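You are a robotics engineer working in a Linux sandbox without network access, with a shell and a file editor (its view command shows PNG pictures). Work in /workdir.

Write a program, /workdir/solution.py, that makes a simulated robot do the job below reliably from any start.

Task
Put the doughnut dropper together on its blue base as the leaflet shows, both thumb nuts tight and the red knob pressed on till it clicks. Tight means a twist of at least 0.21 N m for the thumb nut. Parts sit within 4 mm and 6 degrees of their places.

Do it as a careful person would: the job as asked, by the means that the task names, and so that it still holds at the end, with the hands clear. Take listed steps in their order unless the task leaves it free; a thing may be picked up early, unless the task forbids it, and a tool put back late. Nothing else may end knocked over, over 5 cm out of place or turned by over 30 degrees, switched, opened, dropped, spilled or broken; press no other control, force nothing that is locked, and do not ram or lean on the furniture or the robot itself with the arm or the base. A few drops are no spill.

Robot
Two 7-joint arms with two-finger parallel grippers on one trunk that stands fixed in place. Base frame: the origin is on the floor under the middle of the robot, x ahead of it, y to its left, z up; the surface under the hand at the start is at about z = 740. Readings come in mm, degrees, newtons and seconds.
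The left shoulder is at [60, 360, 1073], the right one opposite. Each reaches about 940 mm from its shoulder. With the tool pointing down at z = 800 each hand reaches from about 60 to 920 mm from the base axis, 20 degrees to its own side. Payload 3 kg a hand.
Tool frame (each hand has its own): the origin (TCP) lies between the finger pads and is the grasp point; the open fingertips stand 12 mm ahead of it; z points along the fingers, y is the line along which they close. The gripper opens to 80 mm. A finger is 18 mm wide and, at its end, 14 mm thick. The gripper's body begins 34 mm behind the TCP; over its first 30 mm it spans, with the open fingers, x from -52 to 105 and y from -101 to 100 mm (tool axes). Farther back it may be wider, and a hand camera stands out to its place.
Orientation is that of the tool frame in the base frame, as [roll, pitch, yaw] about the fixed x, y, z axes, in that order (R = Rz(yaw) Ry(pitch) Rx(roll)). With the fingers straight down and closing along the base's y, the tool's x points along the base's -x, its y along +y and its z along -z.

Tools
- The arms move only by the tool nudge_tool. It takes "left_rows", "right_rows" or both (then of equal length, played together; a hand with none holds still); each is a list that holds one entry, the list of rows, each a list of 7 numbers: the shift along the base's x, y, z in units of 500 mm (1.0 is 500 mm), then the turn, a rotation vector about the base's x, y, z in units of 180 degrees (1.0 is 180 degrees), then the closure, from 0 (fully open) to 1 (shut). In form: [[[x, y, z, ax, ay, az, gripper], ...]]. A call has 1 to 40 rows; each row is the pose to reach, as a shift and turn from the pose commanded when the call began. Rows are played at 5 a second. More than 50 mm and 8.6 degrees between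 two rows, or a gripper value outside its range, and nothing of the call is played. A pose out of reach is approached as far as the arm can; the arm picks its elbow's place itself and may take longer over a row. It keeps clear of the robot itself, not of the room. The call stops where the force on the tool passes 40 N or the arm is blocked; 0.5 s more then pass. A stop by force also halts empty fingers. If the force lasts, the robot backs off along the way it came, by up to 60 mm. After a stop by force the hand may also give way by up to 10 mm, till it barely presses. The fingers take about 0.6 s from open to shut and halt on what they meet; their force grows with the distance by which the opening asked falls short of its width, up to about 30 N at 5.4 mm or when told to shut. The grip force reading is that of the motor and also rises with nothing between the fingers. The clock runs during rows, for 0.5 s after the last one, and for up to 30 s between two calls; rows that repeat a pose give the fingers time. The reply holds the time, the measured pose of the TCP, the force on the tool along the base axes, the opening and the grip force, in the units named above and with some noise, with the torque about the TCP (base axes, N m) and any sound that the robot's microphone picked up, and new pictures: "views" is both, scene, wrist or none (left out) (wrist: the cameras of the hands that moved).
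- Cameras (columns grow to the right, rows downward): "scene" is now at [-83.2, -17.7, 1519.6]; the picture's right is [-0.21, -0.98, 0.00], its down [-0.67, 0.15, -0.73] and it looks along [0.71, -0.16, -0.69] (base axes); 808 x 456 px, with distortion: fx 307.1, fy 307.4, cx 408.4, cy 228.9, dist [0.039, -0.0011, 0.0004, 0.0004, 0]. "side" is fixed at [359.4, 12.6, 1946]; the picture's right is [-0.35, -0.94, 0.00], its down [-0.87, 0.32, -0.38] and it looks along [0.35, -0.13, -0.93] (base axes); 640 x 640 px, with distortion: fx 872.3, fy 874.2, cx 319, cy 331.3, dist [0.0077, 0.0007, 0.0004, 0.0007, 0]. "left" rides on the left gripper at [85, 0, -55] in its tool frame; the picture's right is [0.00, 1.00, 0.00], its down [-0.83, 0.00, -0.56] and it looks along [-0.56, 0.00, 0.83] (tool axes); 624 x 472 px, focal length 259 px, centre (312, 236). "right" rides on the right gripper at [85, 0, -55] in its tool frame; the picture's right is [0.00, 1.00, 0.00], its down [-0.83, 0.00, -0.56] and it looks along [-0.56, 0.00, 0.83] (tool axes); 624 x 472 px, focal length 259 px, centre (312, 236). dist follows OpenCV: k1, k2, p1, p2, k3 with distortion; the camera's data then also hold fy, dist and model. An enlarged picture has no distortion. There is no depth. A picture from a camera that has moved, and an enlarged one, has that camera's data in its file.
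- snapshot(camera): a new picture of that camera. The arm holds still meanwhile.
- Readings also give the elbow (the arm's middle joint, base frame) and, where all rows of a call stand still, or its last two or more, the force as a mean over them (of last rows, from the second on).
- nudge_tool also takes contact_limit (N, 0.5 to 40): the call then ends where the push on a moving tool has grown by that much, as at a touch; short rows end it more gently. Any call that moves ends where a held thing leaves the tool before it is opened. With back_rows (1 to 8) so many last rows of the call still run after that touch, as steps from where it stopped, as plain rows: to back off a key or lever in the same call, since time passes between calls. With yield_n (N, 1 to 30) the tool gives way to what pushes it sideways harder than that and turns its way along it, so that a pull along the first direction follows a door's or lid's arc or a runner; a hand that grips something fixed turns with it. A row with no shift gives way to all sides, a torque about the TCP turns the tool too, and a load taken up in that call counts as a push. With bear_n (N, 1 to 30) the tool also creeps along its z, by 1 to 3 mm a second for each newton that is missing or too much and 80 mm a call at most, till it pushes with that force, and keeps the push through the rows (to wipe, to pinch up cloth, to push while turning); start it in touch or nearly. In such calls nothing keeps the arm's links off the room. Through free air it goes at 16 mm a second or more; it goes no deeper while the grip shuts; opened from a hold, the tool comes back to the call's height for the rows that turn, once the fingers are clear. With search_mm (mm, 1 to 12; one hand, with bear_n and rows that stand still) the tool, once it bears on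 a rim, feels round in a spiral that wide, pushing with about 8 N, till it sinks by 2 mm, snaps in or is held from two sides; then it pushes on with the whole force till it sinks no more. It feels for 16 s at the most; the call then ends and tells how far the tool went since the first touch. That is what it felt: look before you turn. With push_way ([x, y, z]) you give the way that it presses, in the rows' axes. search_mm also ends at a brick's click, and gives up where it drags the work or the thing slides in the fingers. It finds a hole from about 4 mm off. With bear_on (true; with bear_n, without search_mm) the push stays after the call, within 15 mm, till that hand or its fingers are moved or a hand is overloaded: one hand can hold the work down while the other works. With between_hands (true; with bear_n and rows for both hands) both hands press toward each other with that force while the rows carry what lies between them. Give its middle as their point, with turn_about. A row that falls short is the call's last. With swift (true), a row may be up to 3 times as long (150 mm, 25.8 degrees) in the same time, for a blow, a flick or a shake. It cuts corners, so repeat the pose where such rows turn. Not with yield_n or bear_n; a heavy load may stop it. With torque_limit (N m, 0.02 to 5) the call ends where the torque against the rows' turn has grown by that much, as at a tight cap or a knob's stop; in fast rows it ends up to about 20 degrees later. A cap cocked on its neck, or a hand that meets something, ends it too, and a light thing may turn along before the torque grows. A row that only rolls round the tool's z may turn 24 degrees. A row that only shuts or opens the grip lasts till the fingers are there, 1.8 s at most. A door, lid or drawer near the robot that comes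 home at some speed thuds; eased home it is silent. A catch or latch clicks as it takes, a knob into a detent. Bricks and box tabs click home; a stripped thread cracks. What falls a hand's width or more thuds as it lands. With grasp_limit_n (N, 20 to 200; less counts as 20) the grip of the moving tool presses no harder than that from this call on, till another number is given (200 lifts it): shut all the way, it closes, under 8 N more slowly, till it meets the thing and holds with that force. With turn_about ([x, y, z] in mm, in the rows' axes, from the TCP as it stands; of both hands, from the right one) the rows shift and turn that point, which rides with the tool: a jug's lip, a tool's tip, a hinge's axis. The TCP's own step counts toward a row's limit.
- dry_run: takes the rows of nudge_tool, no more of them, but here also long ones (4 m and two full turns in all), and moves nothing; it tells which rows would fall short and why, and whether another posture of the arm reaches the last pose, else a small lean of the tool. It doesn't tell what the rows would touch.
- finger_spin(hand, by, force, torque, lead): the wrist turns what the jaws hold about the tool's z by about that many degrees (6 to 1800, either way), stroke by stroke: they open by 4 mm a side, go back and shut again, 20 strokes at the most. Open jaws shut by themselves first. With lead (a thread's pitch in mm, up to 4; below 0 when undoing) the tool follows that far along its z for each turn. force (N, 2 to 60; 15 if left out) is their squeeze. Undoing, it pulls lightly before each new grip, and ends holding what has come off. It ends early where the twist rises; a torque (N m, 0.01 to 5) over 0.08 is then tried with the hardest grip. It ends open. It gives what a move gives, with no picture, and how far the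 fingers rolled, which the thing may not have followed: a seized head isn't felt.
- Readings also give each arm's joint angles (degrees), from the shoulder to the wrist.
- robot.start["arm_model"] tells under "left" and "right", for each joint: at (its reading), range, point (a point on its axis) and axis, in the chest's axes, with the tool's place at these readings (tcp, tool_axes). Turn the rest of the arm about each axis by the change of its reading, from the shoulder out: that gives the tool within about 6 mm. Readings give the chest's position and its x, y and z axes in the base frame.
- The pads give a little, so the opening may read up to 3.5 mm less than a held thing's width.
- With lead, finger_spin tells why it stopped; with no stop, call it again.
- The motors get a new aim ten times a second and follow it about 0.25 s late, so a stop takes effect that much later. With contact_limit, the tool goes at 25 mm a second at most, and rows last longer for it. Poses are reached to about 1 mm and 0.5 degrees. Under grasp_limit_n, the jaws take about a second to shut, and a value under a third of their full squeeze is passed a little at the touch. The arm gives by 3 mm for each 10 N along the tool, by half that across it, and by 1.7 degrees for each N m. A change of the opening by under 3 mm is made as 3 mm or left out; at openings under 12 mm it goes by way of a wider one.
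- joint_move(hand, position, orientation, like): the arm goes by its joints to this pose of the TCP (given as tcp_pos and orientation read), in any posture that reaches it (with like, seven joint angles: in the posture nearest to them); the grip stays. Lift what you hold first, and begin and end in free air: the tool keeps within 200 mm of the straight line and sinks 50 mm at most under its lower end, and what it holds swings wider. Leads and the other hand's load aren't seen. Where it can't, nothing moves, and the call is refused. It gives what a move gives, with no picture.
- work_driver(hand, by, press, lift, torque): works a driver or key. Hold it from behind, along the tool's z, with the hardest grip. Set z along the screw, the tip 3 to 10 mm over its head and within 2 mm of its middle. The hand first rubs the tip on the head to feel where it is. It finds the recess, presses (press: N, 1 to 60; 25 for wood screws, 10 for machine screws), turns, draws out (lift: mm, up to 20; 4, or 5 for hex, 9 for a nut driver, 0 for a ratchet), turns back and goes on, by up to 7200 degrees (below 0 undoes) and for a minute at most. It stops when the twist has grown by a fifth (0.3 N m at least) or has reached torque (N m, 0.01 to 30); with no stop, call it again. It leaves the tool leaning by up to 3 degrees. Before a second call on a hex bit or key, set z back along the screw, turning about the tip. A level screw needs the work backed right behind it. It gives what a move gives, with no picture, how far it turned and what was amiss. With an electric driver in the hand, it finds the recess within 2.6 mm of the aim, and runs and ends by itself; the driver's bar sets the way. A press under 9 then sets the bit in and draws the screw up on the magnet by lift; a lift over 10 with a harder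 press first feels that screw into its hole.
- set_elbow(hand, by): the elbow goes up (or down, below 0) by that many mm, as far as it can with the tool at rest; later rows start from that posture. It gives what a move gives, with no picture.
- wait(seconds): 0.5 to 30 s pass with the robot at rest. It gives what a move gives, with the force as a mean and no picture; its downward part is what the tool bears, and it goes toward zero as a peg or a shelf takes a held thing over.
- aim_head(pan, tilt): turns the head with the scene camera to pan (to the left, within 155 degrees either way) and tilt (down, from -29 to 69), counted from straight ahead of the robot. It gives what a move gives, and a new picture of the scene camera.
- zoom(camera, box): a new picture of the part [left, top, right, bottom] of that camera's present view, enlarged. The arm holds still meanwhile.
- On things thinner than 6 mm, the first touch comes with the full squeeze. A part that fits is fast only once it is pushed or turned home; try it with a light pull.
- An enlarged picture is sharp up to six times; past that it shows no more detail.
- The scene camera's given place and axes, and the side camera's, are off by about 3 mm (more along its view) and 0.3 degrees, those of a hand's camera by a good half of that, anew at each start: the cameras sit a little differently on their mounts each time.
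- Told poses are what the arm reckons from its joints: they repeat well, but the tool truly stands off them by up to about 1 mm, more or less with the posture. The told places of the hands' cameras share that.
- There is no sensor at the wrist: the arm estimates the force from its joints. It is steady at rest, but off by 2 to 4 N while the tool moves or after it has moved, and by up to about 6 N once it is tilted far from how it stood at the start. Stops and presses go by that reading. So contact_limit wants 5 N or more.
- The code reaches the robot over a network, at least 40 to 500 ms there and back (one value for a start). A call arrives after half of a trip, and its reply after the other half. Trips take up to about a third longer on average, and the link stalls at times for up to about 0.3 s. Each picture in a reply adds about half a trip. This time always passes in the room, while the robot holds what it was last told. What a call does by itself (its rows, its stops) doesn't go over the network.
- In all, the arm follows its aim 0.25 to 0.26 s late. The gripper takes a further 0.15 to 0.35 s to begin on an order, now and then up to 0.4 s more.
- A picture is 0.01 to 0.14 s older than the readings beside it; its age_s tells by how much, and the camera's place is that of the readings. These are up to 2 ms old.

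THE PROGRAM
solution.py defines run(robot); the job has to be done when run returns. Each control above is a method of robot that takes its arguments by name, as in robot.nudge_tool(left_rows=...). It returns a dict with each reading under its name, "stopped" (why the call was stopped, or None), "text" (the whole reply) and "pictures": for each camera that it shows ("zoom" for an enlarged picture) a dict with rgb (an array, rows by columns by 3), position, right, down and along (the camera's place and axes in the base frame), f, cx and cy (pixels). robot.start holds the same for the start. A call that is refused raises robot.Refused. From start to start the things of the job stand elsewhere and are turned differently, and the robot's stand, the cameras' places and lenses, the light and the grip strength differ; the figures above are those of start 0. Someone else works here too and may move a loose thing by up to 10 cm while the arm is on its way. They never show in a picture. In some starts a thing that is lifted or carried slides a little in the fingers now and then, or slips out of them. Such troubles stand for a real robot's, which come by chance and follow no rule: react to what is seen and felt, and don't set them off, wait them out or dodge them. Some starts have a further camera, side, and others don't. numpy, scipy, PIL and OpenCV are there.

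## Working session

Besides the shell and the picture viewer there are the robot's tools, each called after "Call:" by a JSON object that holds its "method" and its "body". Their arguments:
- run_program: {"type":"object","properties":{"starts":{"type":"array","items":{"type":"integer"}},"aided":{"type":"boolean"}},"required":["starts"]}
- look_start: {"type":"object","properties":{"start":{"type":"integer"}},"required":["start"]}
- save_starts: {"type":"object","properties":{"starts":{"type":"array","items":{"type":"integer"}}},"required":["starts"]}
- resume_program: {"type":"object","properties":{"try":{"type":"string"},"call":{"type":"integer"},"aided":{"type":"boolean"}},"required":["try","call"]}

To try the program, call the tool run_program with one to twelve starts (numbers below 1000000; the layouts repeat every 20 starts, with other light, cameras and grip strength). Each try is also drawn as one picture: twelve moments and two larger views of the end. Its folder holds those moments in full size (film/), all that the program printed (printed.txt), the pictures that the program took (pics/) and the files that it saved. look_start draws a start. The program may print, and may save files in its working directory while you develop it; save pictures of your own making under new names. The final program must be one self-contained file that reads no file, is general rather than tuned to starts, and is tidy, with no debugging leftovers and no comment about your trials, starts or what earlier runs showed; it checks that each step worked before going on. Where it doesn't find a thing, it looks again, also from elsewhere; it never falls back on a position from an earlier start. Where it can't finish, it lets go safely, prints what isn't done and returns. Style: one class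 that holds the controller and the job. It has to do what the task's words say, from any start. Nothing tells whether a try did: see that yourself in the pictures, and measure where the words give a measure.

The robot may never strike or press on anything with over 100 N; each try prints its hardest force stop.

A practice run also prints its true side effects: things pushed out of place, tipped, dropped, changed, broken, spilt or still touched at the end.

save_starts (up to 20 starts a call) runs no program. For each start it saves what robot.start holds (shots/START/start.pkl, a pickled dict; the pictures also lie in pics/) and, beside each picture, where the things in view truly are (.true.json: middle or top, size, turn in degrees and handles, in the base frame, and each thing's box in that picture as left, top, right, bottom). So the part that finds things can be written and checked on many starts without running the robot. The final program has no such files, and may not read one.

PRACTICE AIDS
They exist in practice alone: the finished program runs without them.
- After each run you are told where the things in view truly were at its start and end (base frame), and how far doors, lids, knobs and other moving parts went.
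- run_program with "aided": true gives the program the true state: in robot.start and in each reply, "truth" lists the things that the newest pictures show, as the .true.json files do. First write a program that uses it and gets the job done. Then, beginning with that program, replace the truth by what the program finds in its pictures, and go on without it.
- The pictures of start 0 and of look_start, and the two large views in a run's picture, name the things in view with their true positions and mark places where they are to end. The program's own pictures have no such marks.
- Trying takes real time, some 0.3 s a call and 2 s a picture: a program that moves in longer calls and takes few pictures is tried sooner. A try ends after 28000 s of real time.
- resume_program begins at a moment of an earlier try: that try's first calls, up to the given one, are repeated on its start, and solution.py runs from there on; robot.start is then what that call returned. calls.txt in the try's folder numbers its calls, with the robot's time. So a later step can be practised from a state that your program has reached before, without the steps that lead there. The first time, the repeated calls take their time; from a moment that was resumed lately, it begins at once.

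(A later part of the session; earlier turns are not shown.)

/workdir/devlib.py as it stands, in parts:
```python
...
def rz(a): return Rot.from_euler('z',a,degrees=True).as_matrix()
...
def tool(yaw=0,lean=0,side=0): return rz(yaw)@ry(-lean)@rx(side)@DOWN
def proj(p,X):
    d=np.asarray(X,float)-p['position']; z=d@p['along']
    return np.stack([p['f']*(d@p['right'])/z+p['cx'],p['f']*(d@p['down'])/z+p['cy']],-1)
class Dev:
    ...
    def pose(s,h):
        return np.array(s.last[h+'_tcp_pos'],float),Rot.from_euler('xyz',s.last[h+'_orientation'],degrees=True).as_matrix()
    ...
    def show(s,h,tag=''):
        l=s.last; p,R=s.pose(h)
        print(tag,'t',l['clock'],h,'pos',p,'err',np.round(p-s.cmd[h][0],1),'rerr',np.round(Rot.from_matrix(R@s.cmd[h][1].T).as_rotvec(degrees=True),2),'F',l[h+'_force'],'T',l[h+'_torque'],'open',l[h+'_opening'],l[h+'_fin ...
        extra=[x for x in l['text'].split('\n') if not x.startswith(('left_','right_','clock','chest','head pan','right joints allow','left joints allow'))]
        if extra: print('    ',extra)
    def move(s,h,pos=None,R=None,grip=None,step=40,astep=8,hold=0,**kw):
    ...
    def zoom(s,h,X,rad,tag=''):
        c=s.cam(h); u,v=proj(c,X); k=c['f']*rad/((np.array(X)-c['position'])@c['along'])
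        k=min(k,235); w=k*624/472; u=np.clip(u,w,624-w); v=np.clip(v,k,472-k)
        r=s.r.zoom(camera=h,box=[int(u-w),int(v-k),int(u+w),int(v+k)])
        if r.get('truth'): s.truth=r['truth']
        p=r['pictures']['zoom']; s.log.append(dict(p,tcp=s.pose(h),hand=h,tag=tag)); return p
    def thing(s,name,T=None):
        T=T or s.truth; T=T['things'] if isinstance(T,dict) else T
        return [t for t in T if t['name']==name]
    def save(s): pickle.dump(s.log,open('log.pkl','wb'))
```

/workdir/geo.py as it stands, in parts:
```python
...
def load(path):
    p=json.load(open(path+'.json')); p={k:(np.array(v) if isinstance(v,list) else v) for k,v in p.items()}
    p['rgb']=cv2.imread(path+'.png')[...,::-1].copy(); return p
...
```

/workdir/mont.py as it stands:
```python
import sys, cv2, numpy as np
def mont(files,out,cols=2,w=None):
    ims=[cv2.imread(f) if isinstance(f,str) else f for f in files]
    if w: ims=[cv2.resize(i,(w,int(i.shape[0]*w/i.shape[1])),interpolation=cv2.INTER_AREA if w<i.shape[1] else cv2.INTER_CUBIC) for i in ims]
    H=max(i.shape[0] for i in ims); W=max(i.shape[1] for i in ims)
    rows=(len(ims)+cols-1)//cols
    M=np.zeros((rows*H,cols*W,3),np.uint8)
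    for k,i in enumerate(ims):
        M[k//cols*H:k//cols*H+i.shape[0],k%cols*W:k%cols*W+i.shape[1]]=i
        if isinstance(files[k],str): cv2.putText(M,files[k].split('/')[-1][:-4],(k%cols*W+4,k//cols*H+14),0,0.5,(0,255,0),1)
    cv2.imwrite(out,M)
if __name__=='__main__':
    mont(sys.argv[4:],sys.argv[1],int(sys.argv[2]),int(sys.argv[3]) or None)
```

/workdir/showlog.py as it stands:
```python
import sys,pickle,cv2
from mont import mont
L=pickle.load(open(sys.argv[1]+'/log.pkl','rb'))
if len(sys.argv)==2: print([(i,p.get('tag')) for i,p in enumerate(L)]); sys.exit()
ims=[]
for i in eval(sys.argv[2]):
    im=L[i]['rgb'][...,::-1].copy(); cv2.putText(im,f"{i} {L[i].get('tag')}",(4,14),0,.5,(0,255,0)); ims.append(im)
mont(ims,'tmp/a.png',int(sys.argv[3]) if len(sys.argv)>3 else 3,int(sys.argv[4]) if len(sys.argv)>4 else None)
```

View /workdir/tmp/c.png

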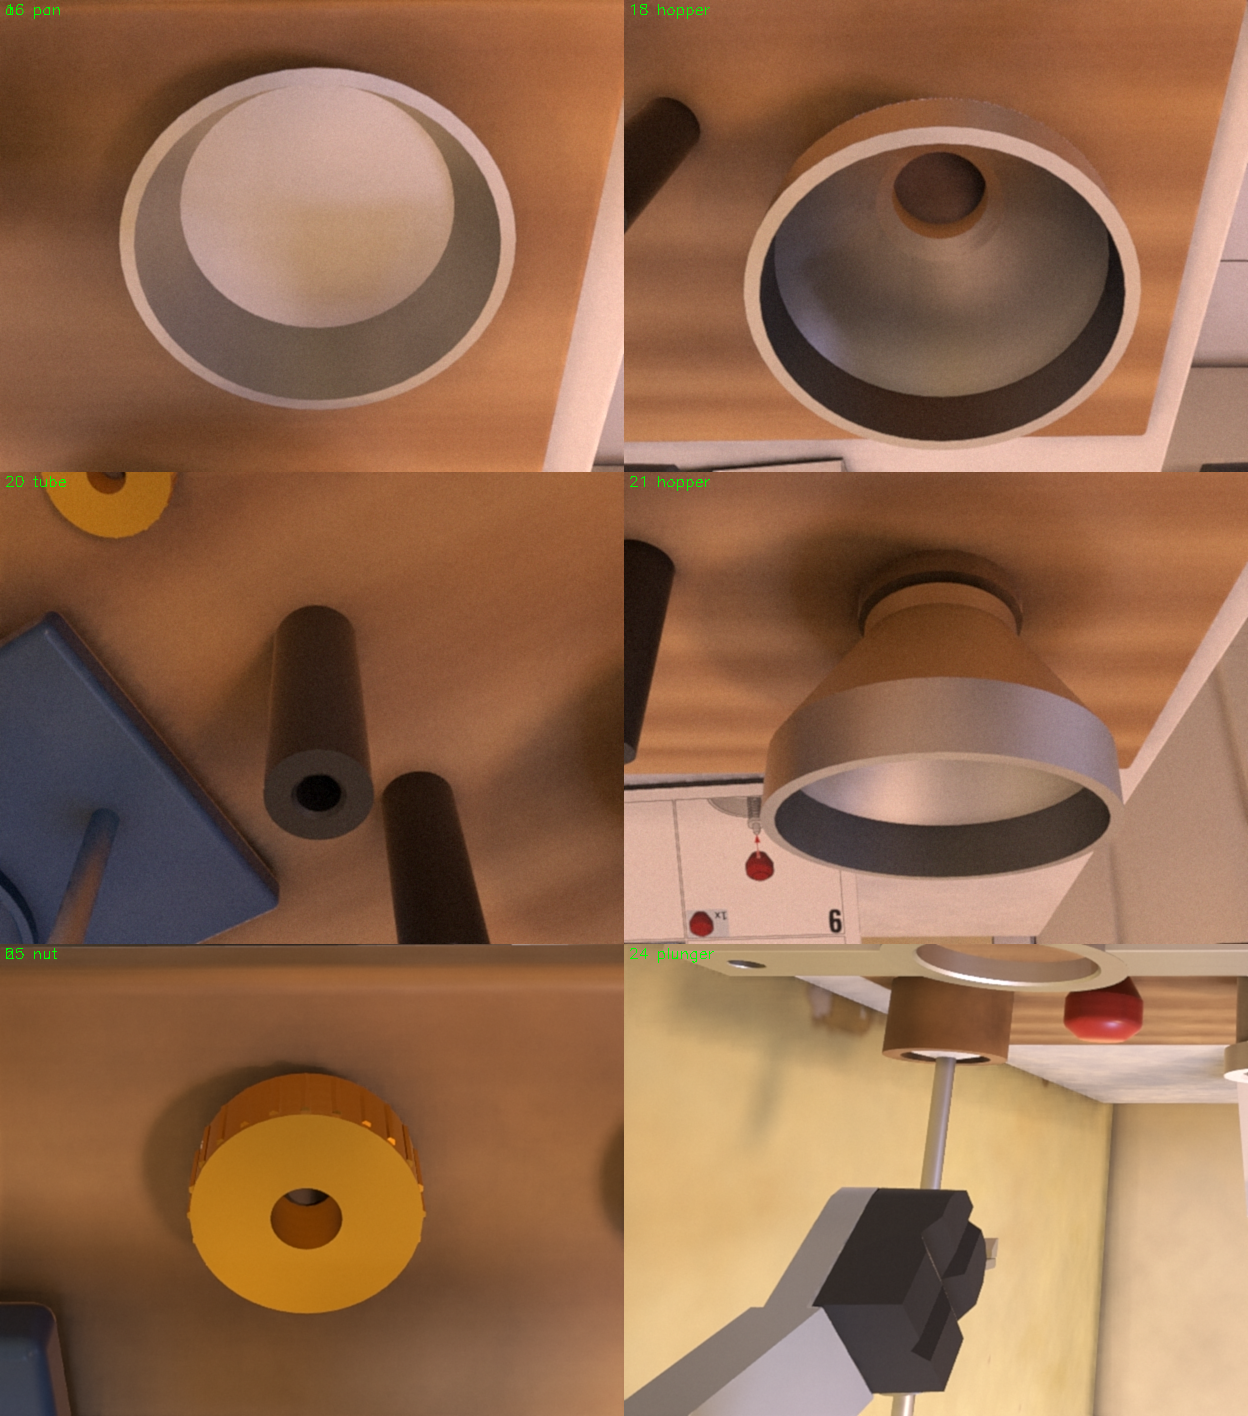

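```bash
cd /workdir; cat > fitlib.py <<'E'
import numpy as np, cv2, pickle
from scipy.optimize import least_squares
from scipy.spatial.transform import Rotation as Rot
from devlib import *
def corrected(p,c):
    """c: 3 shift (tool axes) + 3 rotvec deg (tool axes)"""
    R=p['tcp'][1]; Q=Rot.from_rotvec(R@c[3:],degrees=True).as_matrix()
    return dict(p,position=p['position']+R@c[:3],right=Q@p['right'],down=Q@p['down'],along=Q@p['along'])
def circle(c,r,n=48,a0=0,a1=360):
    a=np.radians(np.linspace(a0,a1,n,endpoint=False))
    return np.asarray(c)+r*np.c_[np.cos(a),np.sin(a),0*a], np.c_[-np.sin(a),np.cos(a),0*a]
def seg(a,b,n=12):
    a,b=np.array(a,float),np.array(b,float); t=(np.arange(n)+.5)/n
    return a+(b-a)*t[:,None], np.tile((b-a)/np.linalg.norm(b-a),(n,1))
def cat(*cs): return np.vstack([c[0] for c in cs]),np.vstack([c[1] for c in cs])
def edges(p,P,T,reach):
    if 'sm' not in p: p['sm']=cv2.GaussianBlur(np.sqrt(p['rgb'].astype(np.float32)*255),(0,0),0.8)
    uv=proj(p,P); t=proj(p,P+T*.1)-uv; t/=np.linalg.norm(t,axis=1)[:,None]; n=np.c_[-t[:,1],t[:,0]]
    s=np.arange(-reach-1,reach+1.01,.5)
    prof=0
    for o in (-1.5,0,1.5):
        q=(uv[:,None]+n[:,None]*s[None,:,None]+t[:,None]*o).astype(np.float32)
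        prof=prof+cv2.remap(p['sm'],q[...,0]-.5,q[...,1]-.5,cv2.INTER_LINEAR,borderMode=cv2.BORDER_REPLICATE)/3
    g=np.linalg.norm(prof[:,2:]-prof[:,:-2],axis=2); s=s[1:-1]
    pk=(g[:,1:-1]>=g[:,2:])&(g[:,1:-1]>=g[:,:-2])
    k=np.argmax(np.where(pk,g[:,1:-1],0)*np.exp(-.5*(s[1:-1]/reach)**2),axis=1)+1; i=np.arange(len(P))
    a,b,c=g[i,k-1],g[i,k],g[i,k+1]
    off=s[k]+.5*np.clip(.5*(a-c)/np.minimum(a-2*b+c,-1e-6),-1,1)
    H,W=p['rgb'].shape[:2]
    ok=pk[i,k-1]&(uv[:,0]>3)&(uv[:,0]<W-3)&(uv[:,1]>3)&(uv[:,1]<H-3)
    return uv+n*off[:,None],n,np.clip((b-2)/6,0,1)*ok
def bundle(views,model,x0,reaches=(10,6,3,2,2),prior=None,verbose=True):
    """model(x,i)->(view,P,T)"""
    x=np.array(x0,float)
    for reach in reaches:
        M=[]
        for i in range(len(views)):
            v,P,T=model(x,i); M.append(edges(v,P,T,reach)); views[i]['sm']=v['sm']
        def res(x,split=False):
            out=[]
            for i,(m,n,w) in enumerate(M):
                v,P,T=model(x,i); out.append(((proj(v,P)-m)*n).sum(1)*w)
            if split: return out
            if prior: out.append(prior(x))
            return np.concatenate(out)
        x=least_squares(res,x,loss='cauchy',f_scale=max(.5,reach/4)).x
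    if verbose: print('med res',[round(float(np.median(abs(r[r!=0]))),2) if (r!=0).any() else None for r in res(x,True)])
    return x
def draw(v,P,col=(0,255,0)):
    im=np.ascontiguousarray(v['rgb'][...,::-1])
    for u in proj(v,P):
        if abs(u).max()<5000: cv2.circle(im,tuple(np.round((u-.5)*16).astype(int)),14,col,-1,cv2.LINE_AA,4)
    return im
E
cat > m1.py <<'E'
from fitlib import *
from mont import mont
np.set_printoptions(precision=2,suppress=True,linewidth=150)
L=pickle.load(open('runs/005_start0/log.pkl','rb'))
V=L[:12]
for v in V[:1]+V[3:4]:
    p,R=v['tcp']; print(R.T@(v['position']-p),R.T@v['along'],R.T@v['right'],v['f'],v['cx'],v['cy'])
# x: cam6, bx,by,yaw, half, ztop, rtop, ring ro, ri, zring
def model(x,i):
    v=corrected(V[i],x[:6]); bx,by,yaw,half,zt,rt,ro,ri,zr=x[6:]
    if V[i]['tag']=='post':
        P,T=cat(circle([0,half,zt],rt,32),circle([0,-half,zt],rt,32))
    else: P,T=cat(circle([0,0,zr],ro,60),circle([0,0,zr],ri,60))
    Q=rz(yaw); return v,P@Q.T+[bx,by,0],T@Q.T
x0=[0]*6+[746,-130,1,80,863,3,42.5,38.5,768]
ims=[draw(*model(np.array(x0),i)[:2]) for i in range(12)]
mont(ims,'tmp/b.png',3,400)
x=bundle(V,model,x0,reaches=(25,15,10,6,3,2,2),prior=lambda x:np.r_[x[:3]/4,x[3:6]/.4,(x[10]-863)*10])
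print(x)
ims=[draw(*model(x,i)[:2]) for i in range(12)]
mont(ims,'tmp/a.png',3,480)
E
python3 m1.py
```

```text
[ 84.5   0.5 -54.9] [-0.56 -0.    0.83] [0. 1. 0.] 491.2 313.9 273.0
[ 84.1   -0.64 -55.1 ] [-0.56 -0.    0.83] [-0.  1.  0.] 493.0 312.0 272.1
med res [0.67, 0.13, 0.32, 0.91, 0.46, 0.26, 0.64, 0.28, 1.44, 0.7, 0.53, 1.17]
[   0.79    1.05   -0.36    0.07    0.24   -0.06  746.56 -128.99    0.65   80.58  863.      3.03   40.45   40.45  763.64]
```

View /workdir/tmp/a.png

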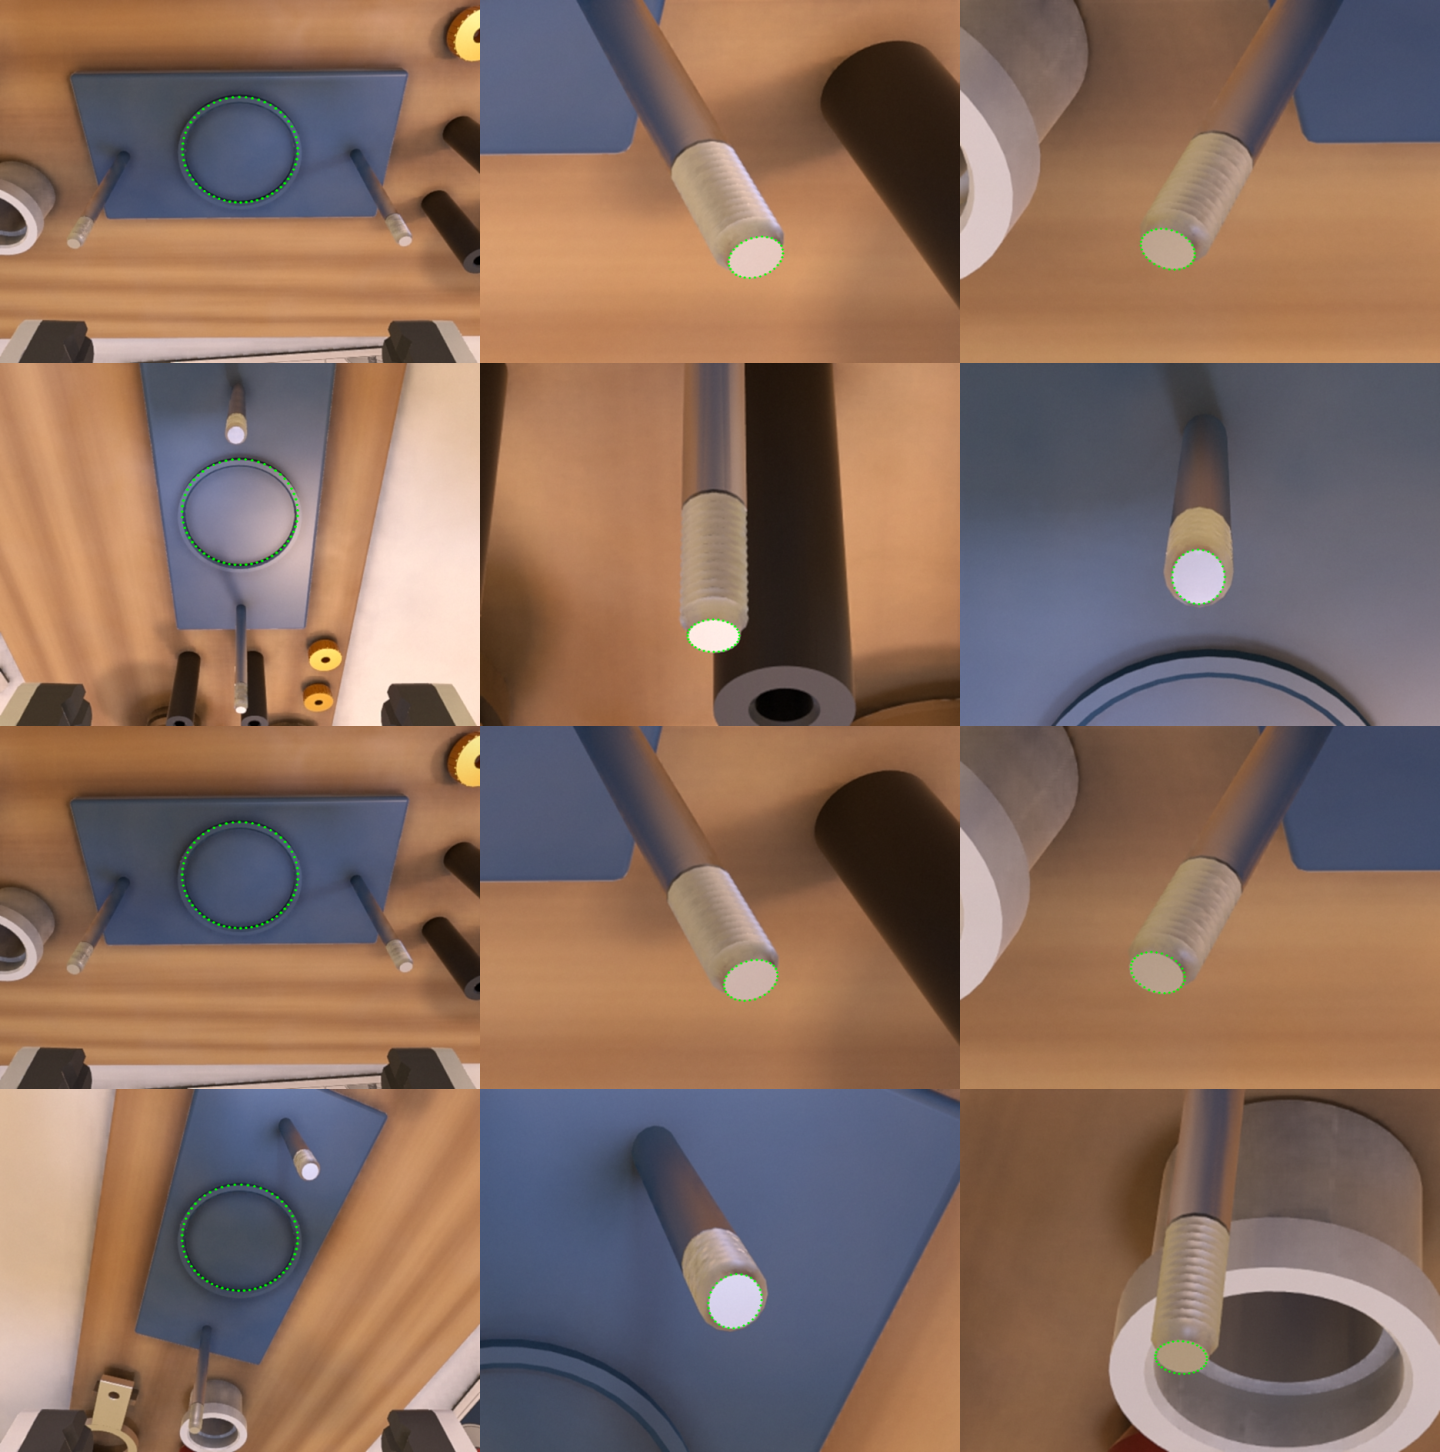

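```bash
cd /workdir; cat > m2.py <<'E'
from fitlib import *
from mont import mont
np.set_printoptions(precision=2,suppress=True,linewidth=150)
ims=[]
for i in range(20):
    s=pickle.load(open(f'shots/{i}/start.pkl','rb'))
    o=[]
    for h in ('right','left'):
        v=s['pictures'][h]; p=np.array(s[h+'_tcp_pos']); R=Rot.from_euler('xyz',s[h+'_orientation'],degrees=True).as_matrix()
        a=R.T@v['along']
        o+=[R.T@(v['position']-p),round(np.degrees(np.arctan2(-a[0],a[2])),2),np.degrees((R.T@v['right'])[[0,2]])]
    print(i,*o)
    if i<12:
        im=s['pictures']['right']['rgb'][...,::-1]
        im=cv2.resize(np.hstack([im[300:390,150:220],im[300:390,405:475]]),None,fx=3,fy=3,interpolation=cv2.INTER_CUBIC)
        for y in (36,236): cv2.line(im,(0,y),(420,y),(0,255,0))
        for x in (180,240): cv2.line(im,(x,0),(x,420),(0,255,0))
        ims.append(im)
mont(ims,'tmp/a.png',4)
L=pickle.load(open('runs/005_start0/log.pkl','rb'))
for v in L[:12]:
    p,R=v['tcp']; print(R.T@(v['position']-p))
E
python3 m2.py
```

```text
0 [ 84.2   0.5 -55.1] 34.2 [0.01 0.01] [ 85.     0.5  -54.95] 34.19 [0.03 0.02]
1 [ 85.72  -0.85 -54.65] 34.1 [0.05 0.01] [ 85.1  -0.3 -54.7] 34.13 [0.07 0.01]
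2 [ 85.9    0.25 -54.9 ] 34.2 [0.   0.02] [ 85.2    0.   -54.55] 34.19 [0.02 0.01]
3 [ 86.1   0.1 -54.9] 34.22 [-0.02  0.02] [ 85.5  -0.  -54.7] 34.22 [0.02 0.03]
4 [ 84.5  -0.3 -54.9] 34.27 [ 0.   -0.03] [ 85.1    0.05 -54.3 ] 34.2 [0.   0.01]
5 [ 84.7   0.3 -54.9] 34.28 [-0.04 -0.12] [ 85.1    0.15 -54.55] 34.28 [ 0.05 -0.12]
6 [ 84.1  -0.3 -54.7] 34.12 [0.03 0.01] [ 84.8  -0.  -55.1] 34.16 [0.02 0.01]
7 [ 85.8   0.4 -54.9] 34.2 [ 0.03 -0.01] [ 85.4    0.15 -54.6 ] 34.2 [ 0.01 -0.01]
8 [ 84.7    0.3  -54.85] 34.3 [-0.   -0.08] [ 84.9   0.3 -54.9] 34.25 [-0.02 -0.03]
9 [ 85.8  -0.6 -55. ] 34.19 [-0.01 -0.04] [ 85.2   -0.15 -54.8 ] 34.2 [-0.08  0.01]
10 [ 85.7   -0.45 -55.15] 34.23 [ 0.06 -0.01] [ 85.2   -0.15 -54.7 ] 34.25 [-0.   -0.02]
11 [ 85.   -1.1 -54.7] 34.23 [ 0.04 -0.07] [ 84.9  -0.3 -54.8] 34.25 [ 0.05 -0.07]
12 [ 84.7  -0.4 -54.8] 34.13 [-0.05 -0.05] [ 84.8  -0.4 -54.9] 34.17 [-0.05 -0.06]
13 [ 84.9   0.7 -54.9] 34.24 [-0.01 -0.07] [ 85.2    0.75 -54.85] 34.23 [ 0.06 -0.04]
14 [ 84.3  -0.1 -55. ] 34.33 [0.12 0.01] [ 84.6   -0.2  -54.85] 34.26 [ 0.1  -0.02]
15 [ 84.9   -0.85 -54.9 ] 34.21 [-0.03 -0.04] [ 84.6   -0.15 -54.9 ] 34.26 [-0.05 -0.06]
16 [ 84.4  -0.9 -55.1] 34.17 [0.02 0.01] [ 84.5  -0.3 -54.7] 34.18 [ 0.02 -0.03]
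17 [ 84.6  -0.4 -54.8] 34.31 [0.06 0.03] [ 84.8  -0.1 -54.9] 34.22 [ 0.06 -0.01]
18 [ 85.9   0.5 -54.7] 34.06 [ 0.1  -0.07] [ 85.6   -0.05 -54.7 ] 34.13 [ 0.06 -0.02]
19 [ 85.9  -0.4 -54.8] 34.2 [-0.04  0.02] [ 85.5   -0.1  -54.55] 34.24 [-0.05  0.02]
[ 84.5   0.5 -54.9]
[ 84.5   0.2 -55. ]
[ 84.5   0.1 -55. ]
[ 84.1   -0.64 -55.1 ]
[ 84.1   -0.54 -55.1 ]
[ 84.1   -0.54 -55.1 ]
[ 84.4    0.51 -54.95]
[ 84.4    0.51 -54.95]
[ 84.4    0.41 -54.95]
[ 85.27   0.68 -54.75]
[ 85.36   0.72 -54.75]
[ 85.27   0.68 -54.75]
```

View /workdir/tmp/a.png

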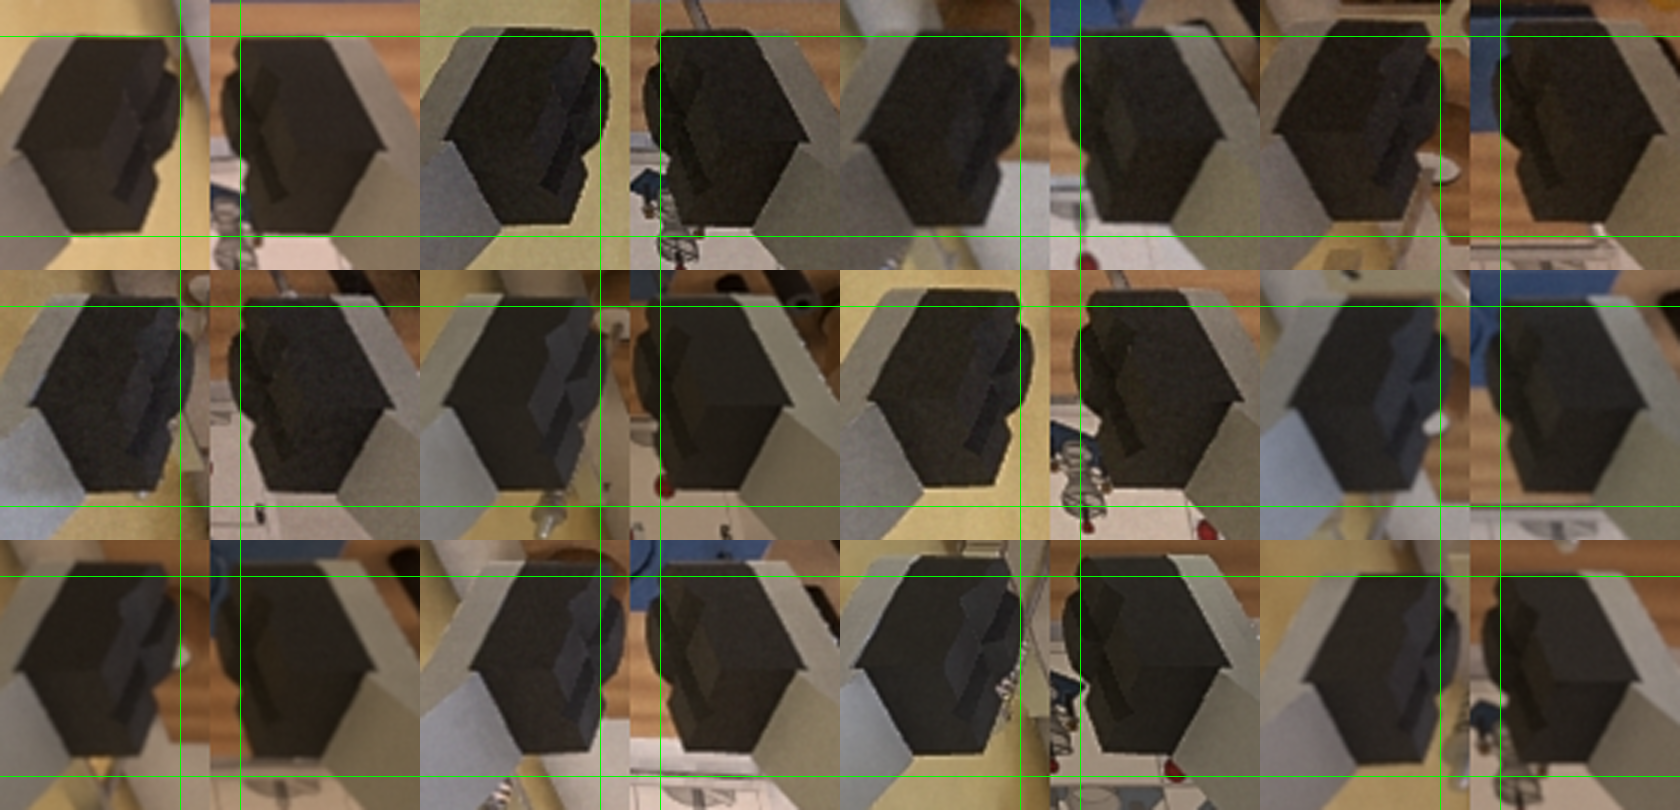

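```bash
cd /workdir
cat > solution.py <<'E'
import sys,os; sys.path.insert(0,'/workdir')
from devlib import *
def run(robot):
    d=Dev(robot); T=d.truth
    C=lambda n,i=0: np.array(d.thing(n,T)[i]['centre'])
    b=C('dropper base')
    d.move('left',[450,450,1020],tool())
    def fingers(h):
        for box in ([20,270,285,470],[339,270,604,470]):
            p=robot.zoom(camera=h,box=box)['pictures']['zoom']; d.log.append(dict(p,tcp=d.pose(h),hand=h,tag='finger',opening=d.last[h+'_opening']))
    fingers('left')
    d.move('right',[480,-200,1000],tool(),hold=1); fingers('right')
    for dx,dy,z,yaw,lean in [(-30,0,950,0,0),(-100,60,1000,0,0),(20,-60,1030,0,0),(0,-30,960,80,0),(-20,0,950,150,0),(-10,30,960,70,0),(-10,30,960,-70,0),(-90,0,900,0,25),(10,0,960,0,-20)]:
        d.move('right',[b[0]+dx,b[1]+dy,z],tool(yaw,lean),hold=2); d.show('right')
        for s in (1,-1): d.zoom('right',b+[0,80*s,50],25,'post')
    d.zoom('right',b+[0,0,-40],50,'ring')
    d.move('right',[b[0]-30,b[1],950],tool(),hold=2)
    d.zoom('right',b+[0,0,-40],50,'ring')
    d.move('right',grip=1.,hold=6); d.show('right')
    d.zoom('right',d.pose('right')[0],40,'shut')
    d.save()
E
```

```text
(no output)
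```

Call:
{"method": "run_program", "body": {"starts": [0,5,14], "aided": true}}

```text
start 0: the program ran to its end; ended at 35 s after 38 calls; force stops 0; side effects: none; picture: runs/006_start0/film.png
truly, at the start (base frame, mm): dropper base middle [746.0, -130.0, 807.0], turned -89.0 degrees; drip pan middle [693.0, 160.0, 764.0], turned -89.0 degrees; bridge plate middle [691.0, -385.0, 770.0], turned -89.0 degrees; forming sleeve middle [783.0, -299.0, 774.0], turned -89.0 degrees; batter hopper middle [818.0, 126.0, 795.0], turned -89.0 degrees; dropper plunger middle [810.0, -454.0, 839.0], turned 1.0 degrees; spacer tube middle [734.0, 25.0, 787.0], turned -89.0 degrees; spacer tube middle [794.0, 26.0, 787.0], turned -89.0 degrees; plunger knob middle [784.0, -379.0, 766.0], turned -179.0 degrees; thumb nut middle [669.0, 69.0, 760.0], turned -179.0 degrees; thumb nut middle [670.0, 9.0, 760.0], turned -179.0 degrees
truly, at the end (base frame, mm): dropper base middle [746.0, -130.0, 807.0], turned -89.0 degrees; drip pan middle [693.0, 160.0, 764.0], turned -89.0 degrees; bridge plate middle [691.0, -385.0, 770.0], turned -89.0 degrees; forming sleeve middle [783.0, -299.0, 774.0], turned -89.0 degrees; batter hopper middle [818.0, 126.0, 795.0], turned -89.0 degrees; dropper plunger middle [810.0, -454.0, 839.0], turned 1.0 degrees; spacer tube middle [734.0, 25.0, 787.0], turned -89.0 degrees; spacer tube middle [794.0, 26.0, 787.0], turned -89.0 degrees; plunger knob middle [784.0, -379.0, 766.0], turned -179.0 degrees; thumb nut middle [669.0, 69.0, 760.0], turned -179.0 degrees; thumb nut middle [670.0, 9.0, 760.0], turned -179.0 degrees; doughnut dropper board middle [806.0, -129.0, 762.0], turned -89.0 degrees; leaflet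 middle [1105.0, -126.0, 873.0], turned -84.0 degrees
 t 5.8 right pos [ 715.4 -129.9  950.1] err [-0.6  0.1  0.1] rerr [ 0. -0. -0.] F [-0.6, -0.5, -0.1] T [0.03, 0.07, -0.07] open 80.0 0.0 stop None elb [292.1, -299.9, 1294.0]
 t 7.6 right pos [ 645.9  -69.7 1000.2] err [-0.1  0.3  0.2] rerr [ 0. -0. -0.] F [-0.8, -0.5, -0.1] T [-0.1, -0.12, -0.12] open 80.0 0.0 stop None elb [243.0, -290.9, 1334.1]
 t 9.8 right pos [ 765.8 -190.2 1029.9] err [-0.2 -0.2 -0.1] rerr [ 0. -0. -0.] F [-0.1, -1.0, 0.6] T [-0.08, 0.21, -0.01] open 80.0 0.0 stop None elb [305.0, -315.9, 1284.0]
 t 13.3 right pos [ 746.  -160.   960.3] err [0.  0.  0.3] rerr [-0.02 -0.1  -0.1 ] F [-0.4, -0.3, 0.5] T [-0.13, -0.1, -0.15] open 80.0 0.0 stop None elb [312.9, -330.0, 1277.0]
 t 16.3 right pos [ 726.3 -130.1  949.9] err [ 0.3 -0.1 -0.1] rerr [-0.22  0.01 -0.2 ] F [-0.7, -1.9, 0.3] T [0.12, -0.11, -0.16] open 80.0 0.0 stop None elb [316.1, -343.1, 1274.1]
 t 19.7 right pos [ 736.1 -100.1  959.7] err [ 0.1 -0.1 -0.3] rerr [0.13 0.06 0.  ] F [-0.3, -1.0, 0.7] T [-0.05, -0.13, -0.06] open 80.0 0.1 stop None elb [315.1, -302.1, 1269.0]
 t 24.5 right pos [ 736.2 -100.5  960.2] err [ 0.2 -0.5  0.2] rerr [0.09 0.03 0.1 ] F [-0.5, 0.4, -0.5] T [-0.3, -0.2, 0.06] open 80.0 0.1 stop None elb [298.9, -262.8, 1272.9]
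 t 27.8 right pos [ 655.8 -130.2  899.9] err [-0.2 -0.2 -0.1] rerr [-0.18 -0.1   0.02] F [0.4, 0.5, -0.4] T [-0.18, 0.08, 0.1] open 80.0 0.0 stop None elb [244.1, -285.1, 1332.1]
 t 30.0 right pos [ 753.  -129.8  958.5] err [0. 0. 0.] rerr [0. 0. 0.] F [-1.8, -1.1, 1.3] T [-0.08, -0.14, -0.2] open 80.0 0.0 stop None elb [365.9, -274.1, 1149.0]
     ['right hand out of reach, approached as far as the arm can: row 6 (row 6: the arm is stretched; short by 4.0 mm and 1.0 degrees)']
 t 35.1 right pos [ 716.  -130.7  949.6] err [ 0.  -0.7 -0.4] rerr [-0.  -0.1  0. ] F [0.0, -0.8, -0.9] T [-0.09, 0.03, -0.02] open 0.0 23.6 stop None elb [292.9, -301.0, 1294.0]

start 5: the program ran to its end; ended at 37 s after 38 calls; force stops 0; side effects: none; picture: runs/006_start5/film.png
truly, at the start (base frame, mm): dropper base middle [776.0, -120.0, 807.0], turned -90.0 degrees; drip pan middle [728.0, 171.0, 764.0], turned -90.0 degrees; bridge plate middle [717.0, -374.0, 770.0], turned -90.0 degrees; forming sleeve middle [810.0, -290.0, 774.0], turned -90.0 degrees; batter hopper middle [852.0, 135.0, 795.0], turned -90.0 degrees; dropper plunger middle [835.0, -445.0, 839.0], turned 0.0 degrees; spacer tube middle [767.0, 35.0, 787.0], turned -90.0 degrees; spacer tube middle [827.0, 35.0, 787.0], turned -90.0 degrees; plunger knob middle [810.0, -370.0, 766.0], turned 180.0 degrees; thumb nut middle [702.0, 81.0, 760.0], turned 180.0 degrees; thumb nut middle [702.0, 21.0, 760.0], turned 180.0 degrees
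truly, at the end (base frame, mm): dropper base middle [776.0, -120.0, 807.0], turned -90.0 degrees; drip pan middle [728.0, 171.0, 764.0], turned -90.0 degrees; bridge plate middle [717.0, -374.0, 770.0], turned -90.0 degrees; forming sleeve middle [810.0, -290.0, 774.0], turned -90.0 degrees; batter hopper middle [852.0, 135.0, 795.0], turned -90.0 degrees; dropper plunger middle [835.0, -445.0, 839.0], turned 0.0 degrees; spacer tube middle [767.0, 35.0, 787.0], turned -90.0 degrees; spacer tube middle [827.0, 35.0, 787.0], turned -90.0 degrees; plunger knob middle [810.0, -370.0, 766.0], turned 180.0 degrees; thumb nut middle [702.0, 81.0, 760.0], turned 180.0 degrees; thumb nut middle [702.0, 21.0, 760.0], turned 180.0 degrees; doughnut dropper board middle [836.0, -120.0, 762.0], turned -90.0 degrees; leaflet middle [1110.0, -128.0, 873.0], turned -90.0 degrees
 t 6.8 right pos [ 745.9 -120.   949.9] err [-0.1  0.  -0.1] rerr [0. 0. 0.] F [-0.7, 0.3, 0.9] T [-0.02, 0.06, -0.07] open 80.0 0.0 stop None elb [313.0, -290.0, 1267.1]
 t 8.9 right pos [675.7 -60.2 999.8] err [-0.3 -0.2 -0.2] rerr [ 0.  -0.  -0.1] F [1.9, 0.4, 0.1] T [0.07, 0.2, 0.04] open 80.0 0.1 stop None elb [266.1, -281.0, 1314.2]
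 t 11.2 right pos [ 795.4 -180.6 1030. ] err [-0.6 -0.6  0. ] rerr [0. 0. 0.] F [0.7, 1.4, 0.4] T [0.1, 0.1, 0.04] open 80.0 0.1 stop None elb [331.0, -304.9, 1246.1]
 t 14.8 right pos [ 775.8 -149.6  960.4] err [-0.2  0.4  0.4] rerr [-0.18  0.13 -0.  ] F [-0.4, -1.0, -0.4] T [0.24, 0.07, 0.05] open 80.0 0.1 stop None elb [334.1, -316.9, 1244.8]
 t 17.9 right pos [ 756.1 -120.   950.1] err [0.1 0.  0.1] rerr [-0.05 -0.09 -0.1 ] F [1.7, 0.2, 0.5] T [0.09, 0.18, 0.05] open 80.0 0.1 stop None elb [335.1, -330.1, 1246.0]
 t 21.4 right pos [766.3 -89.9 960.3] err [0.3 0.1 0.3] rerr [ 0.07  0.19 -0.1 ] F [1.3, 0.1, 0.0] T [0.05, 0.07, 0.01] open 80.0 0.1 stop None elb [335.0, -288.1, 1233.0]
 t 26.3 right pos [765.9 -89.7 960. ] err [-0.1  0.3  0. ] rerr [-0.03  0.09 -0.  ] F [0.8, -0.8, 1.3] T [0.2, 0.14, 0.01] open 80.0 0.1 stop None elb [320.0, -250.1, 1237.9]
 t 29.6 right pos [ 685.5 -119.7  899.7] err [-0.5  0.3 -0.3] rerr [ 0.27  0.1  -0.07] F [0.7, -1.0, 0.6] T [0.35, 0.33, -0.07] open 80.0 0.1 stop None elb [261.0, -278.9, 1318.1]
 t 32.0 right pos [ 771.7 -120.3  951.1] err [0. 0. 0.] rerr [0. 0. 0.] F [-1.0, 1.6, 0.2] T [-0.12, -0.04, 0.08] open 80.0 0.2 stop None elb [368.9, -266.0, 1123.0]
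     ['right hand out of reach, approached as far as the arm can: row 6 (row 6: the arm is stretched; short by 17.0 mm and 6.0 degrees)']
 t 37.1 right pos [ 745.8 -120.1  950.5] err [-0.2 -0.1  0.5] rerr [-0.3  0.  -0.4] F [1.2, -0.1, 1.9] T [0.24, 0.24, -0.05] open 0.0 18.8 stop None elb [313.8, -292.1, 1266.0]

start 14: the program ran to its end; ended at 39 s after 38 calls; force stops 0; side effects: none; picture: runs/006_start14/film.png
truly, at the start (base frame, mm): dropper base middle [746.0, -122.0, 807.0], turned -91.0 degrees; drip pan middle [702.0, 169.0, 764.0], turned -91.0 degrees; bridge plate middle [683.0, -375.0, 770.0], turned -91.0 degrees; forming sleeve middle [777.0, -292.0, 774.0], turned -91.0 degrees; batter hopper middle [826.0, 132.0, 795.0], turned -91.0 degrees; dropper plunger middle [799.0, -448.0, 839.0], turned -1.0 degrees; spacer tube middle [739.0, 34.0, 787.0], turned -91.0 degrees; spacer tube middle [799.0, 32.0, 787.0], turned -91.0 degrees; plunger knob middle [776.0, -372.0, 766.0], turned 179.0 degrees; thumb nut middle [675.0, 80.0, 760.0], turned 179.0 degrees; thumb nut middle [674.0, 20.0, 760.0], turned 179.0 degrees; doughnut dropper board middle [806.0, -123.0, 762.0], turned -91.0 degrees
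truly, at the end (base frame, mm): dropper base middle [746.0, -122.0, 807.0], turned -91.0 degrees; drip pan middle [702.0, 169.0, 764.0], turned -91.0 degrees; bridge plate middle [683.0, -375.0, 770.0], turned -91.0 degrees; forming sleeve middle [777.0, -292.0, 774.0], turned -91.0 degrees; batter hopper middle [826.0, 132.0, 795.0], turned -91.0 degrees; dropper plunger middle [799.0, -448.0, 839.0], turned -1.0 degrees; spacer tube middle [739.0, 34.0, 787.0], turned -91.0 degrees; spacer tube middle [799.0, 32.0, 787.0], turned -91.0 degrees; plunger knob middle [776.0, -372.0, 766.0], turned 179.0 degrees; thumb nut middle [675.0, 80.0, 760.0], turned 179.0 degrees; thumb nut middle [674.0, 20.0, 760.0], turned 179.0 degrees; doughnut dropper board middle [806.0, -123.0, 762.0], turned -91.0 degrees; leaflet middle [1104.0, -164.0, 873.0], turned -88.0 degrees
 t 7.1 right pos [ 715.9 -122.3  949.9] err [-0.1 -0.3 -0.1] rerr [-0.  -0.   0.1] F [0.8, 1.0, -0.9] T [-0.11, 0.08, -0.03] open 80.0 0.1 stop None elb [293.0, -294.9, 1291.9]
 t 9.2 right pos [646.1 -61.7 999.5] err [ 0.1  0.3 -0.5] rerr [-0.  -0.   0.1] F [-1.0, 1.0, 0.0] T [-0.23, -0.13, 0.03] open 80.0 0.1 stop None elb [245.1, -286.9, 1332.1]
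 t 11.7 right pos [ 765.5 -182.2 1030.2] err [-0.5 -0.2  0.2] rerr [-0. -0.  0.] F [1.1, 1.2, -0.4] T [-0.22, -0.01, -0.06] open 80.0 0.0 stop None elb [305.1, -312.0, 1283.0]
 t 15.3 right pos [ 746.3 -152.   959.9] err [ 0.3  0.  -0.1] rerr [-0.1   0.02 -0.1 ] F [-0.9, 0.2, 0.7] T [0.02, -0.14, -0.13] open 80.0 0.1 stop None elb [314.1, -324.9, 1275.0]
 t 18.6 right pos [ 725.8 -122.1  949.8] err [-0.2 -0.1 -0.2] rerr [-0.   0.  -0.1] F [0.9, -1.3, 0.3] T [0.1, -0.05, -0.05] open 80.0 0.0 stop None elb [317.0, -339.1, 1272.9]
 t 22.3 right pos [736.  -92.  959.7] err [ 0.   0.  -0.3] rerr [ 0.03  0.09 -0.2 ] F [0.8, 0.9, 1.5] T [-0.13, -0.06, -0.04] open 80.0 0.0 stop None elb [315.9, -297.0, 1266.0]
 t 27.5 right pos [735.8 -92.3 960. ] err [-0.2 -0.3  0. ] rerr [-0.06 -0.13  0.1 ] F [0.4, -0.4, 1.8] T [-0.04, -0.06, -0.03] open 80.0 0.0 stop None elb [297.9, -253.9, 1269.9]
 t 31.0 right pos [ 656.2 -122.   900.1] err [0.2 0.  0.1] rerr [0.18 0.2  0.18] F [-0.6, 0.4, -0.4] T [-0.12, -0.01, -0.21] open 80.0 0.1 stop None elb [242.9, -278.0, 1331.1]
 t 33.5 right pos [ 751.7 -121.7  957.2] err [0. 0. 0.] rerr [0. 0. 0.] F [-0.9, 0.3, 0.0] T [0.0, -0.14, 0.03] open 80.0 0.1 stop None elb [364.1, -273.0, 1154.9]
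     ['right hand out of reach, approached as far as the arm can: row 6 (row 6: the arm is stretched; short by 5.0 mm and 2.0 degrees)']
 t 39.0 right pos [ 715.6 -122.7  950.2] err [-0.4 -0.7  0.2] rerr [-0.   0.2  0.1] F [0.7, 2.1, 0.3] T [-0.3, -0.08, 0.02] open 0.0 16.9 stop None elb [294.0, -298.1, 1292.0]
```

```bash
cd /workdir; ls runs; python3 showlog.py runs/007_start5 "[2,3,23,24]" 2
```

```text
002_start0
003_start0
004_start0
005_start0
006_start0
006_start14
006_start5Traceback (most recent call last):
  File "/workdir/showlog.py", line 3, in <module>
    L=pickle.load(open(sys.argv[1]+'/log.pkl','rb'))
                  ~~~~^^^^^^^^^^^^^^^^^^^^^^^^^^^^^
FileNotFoundError: [Errno 2] No such file or directory: 'runs/007_start5/log.pkl'
```

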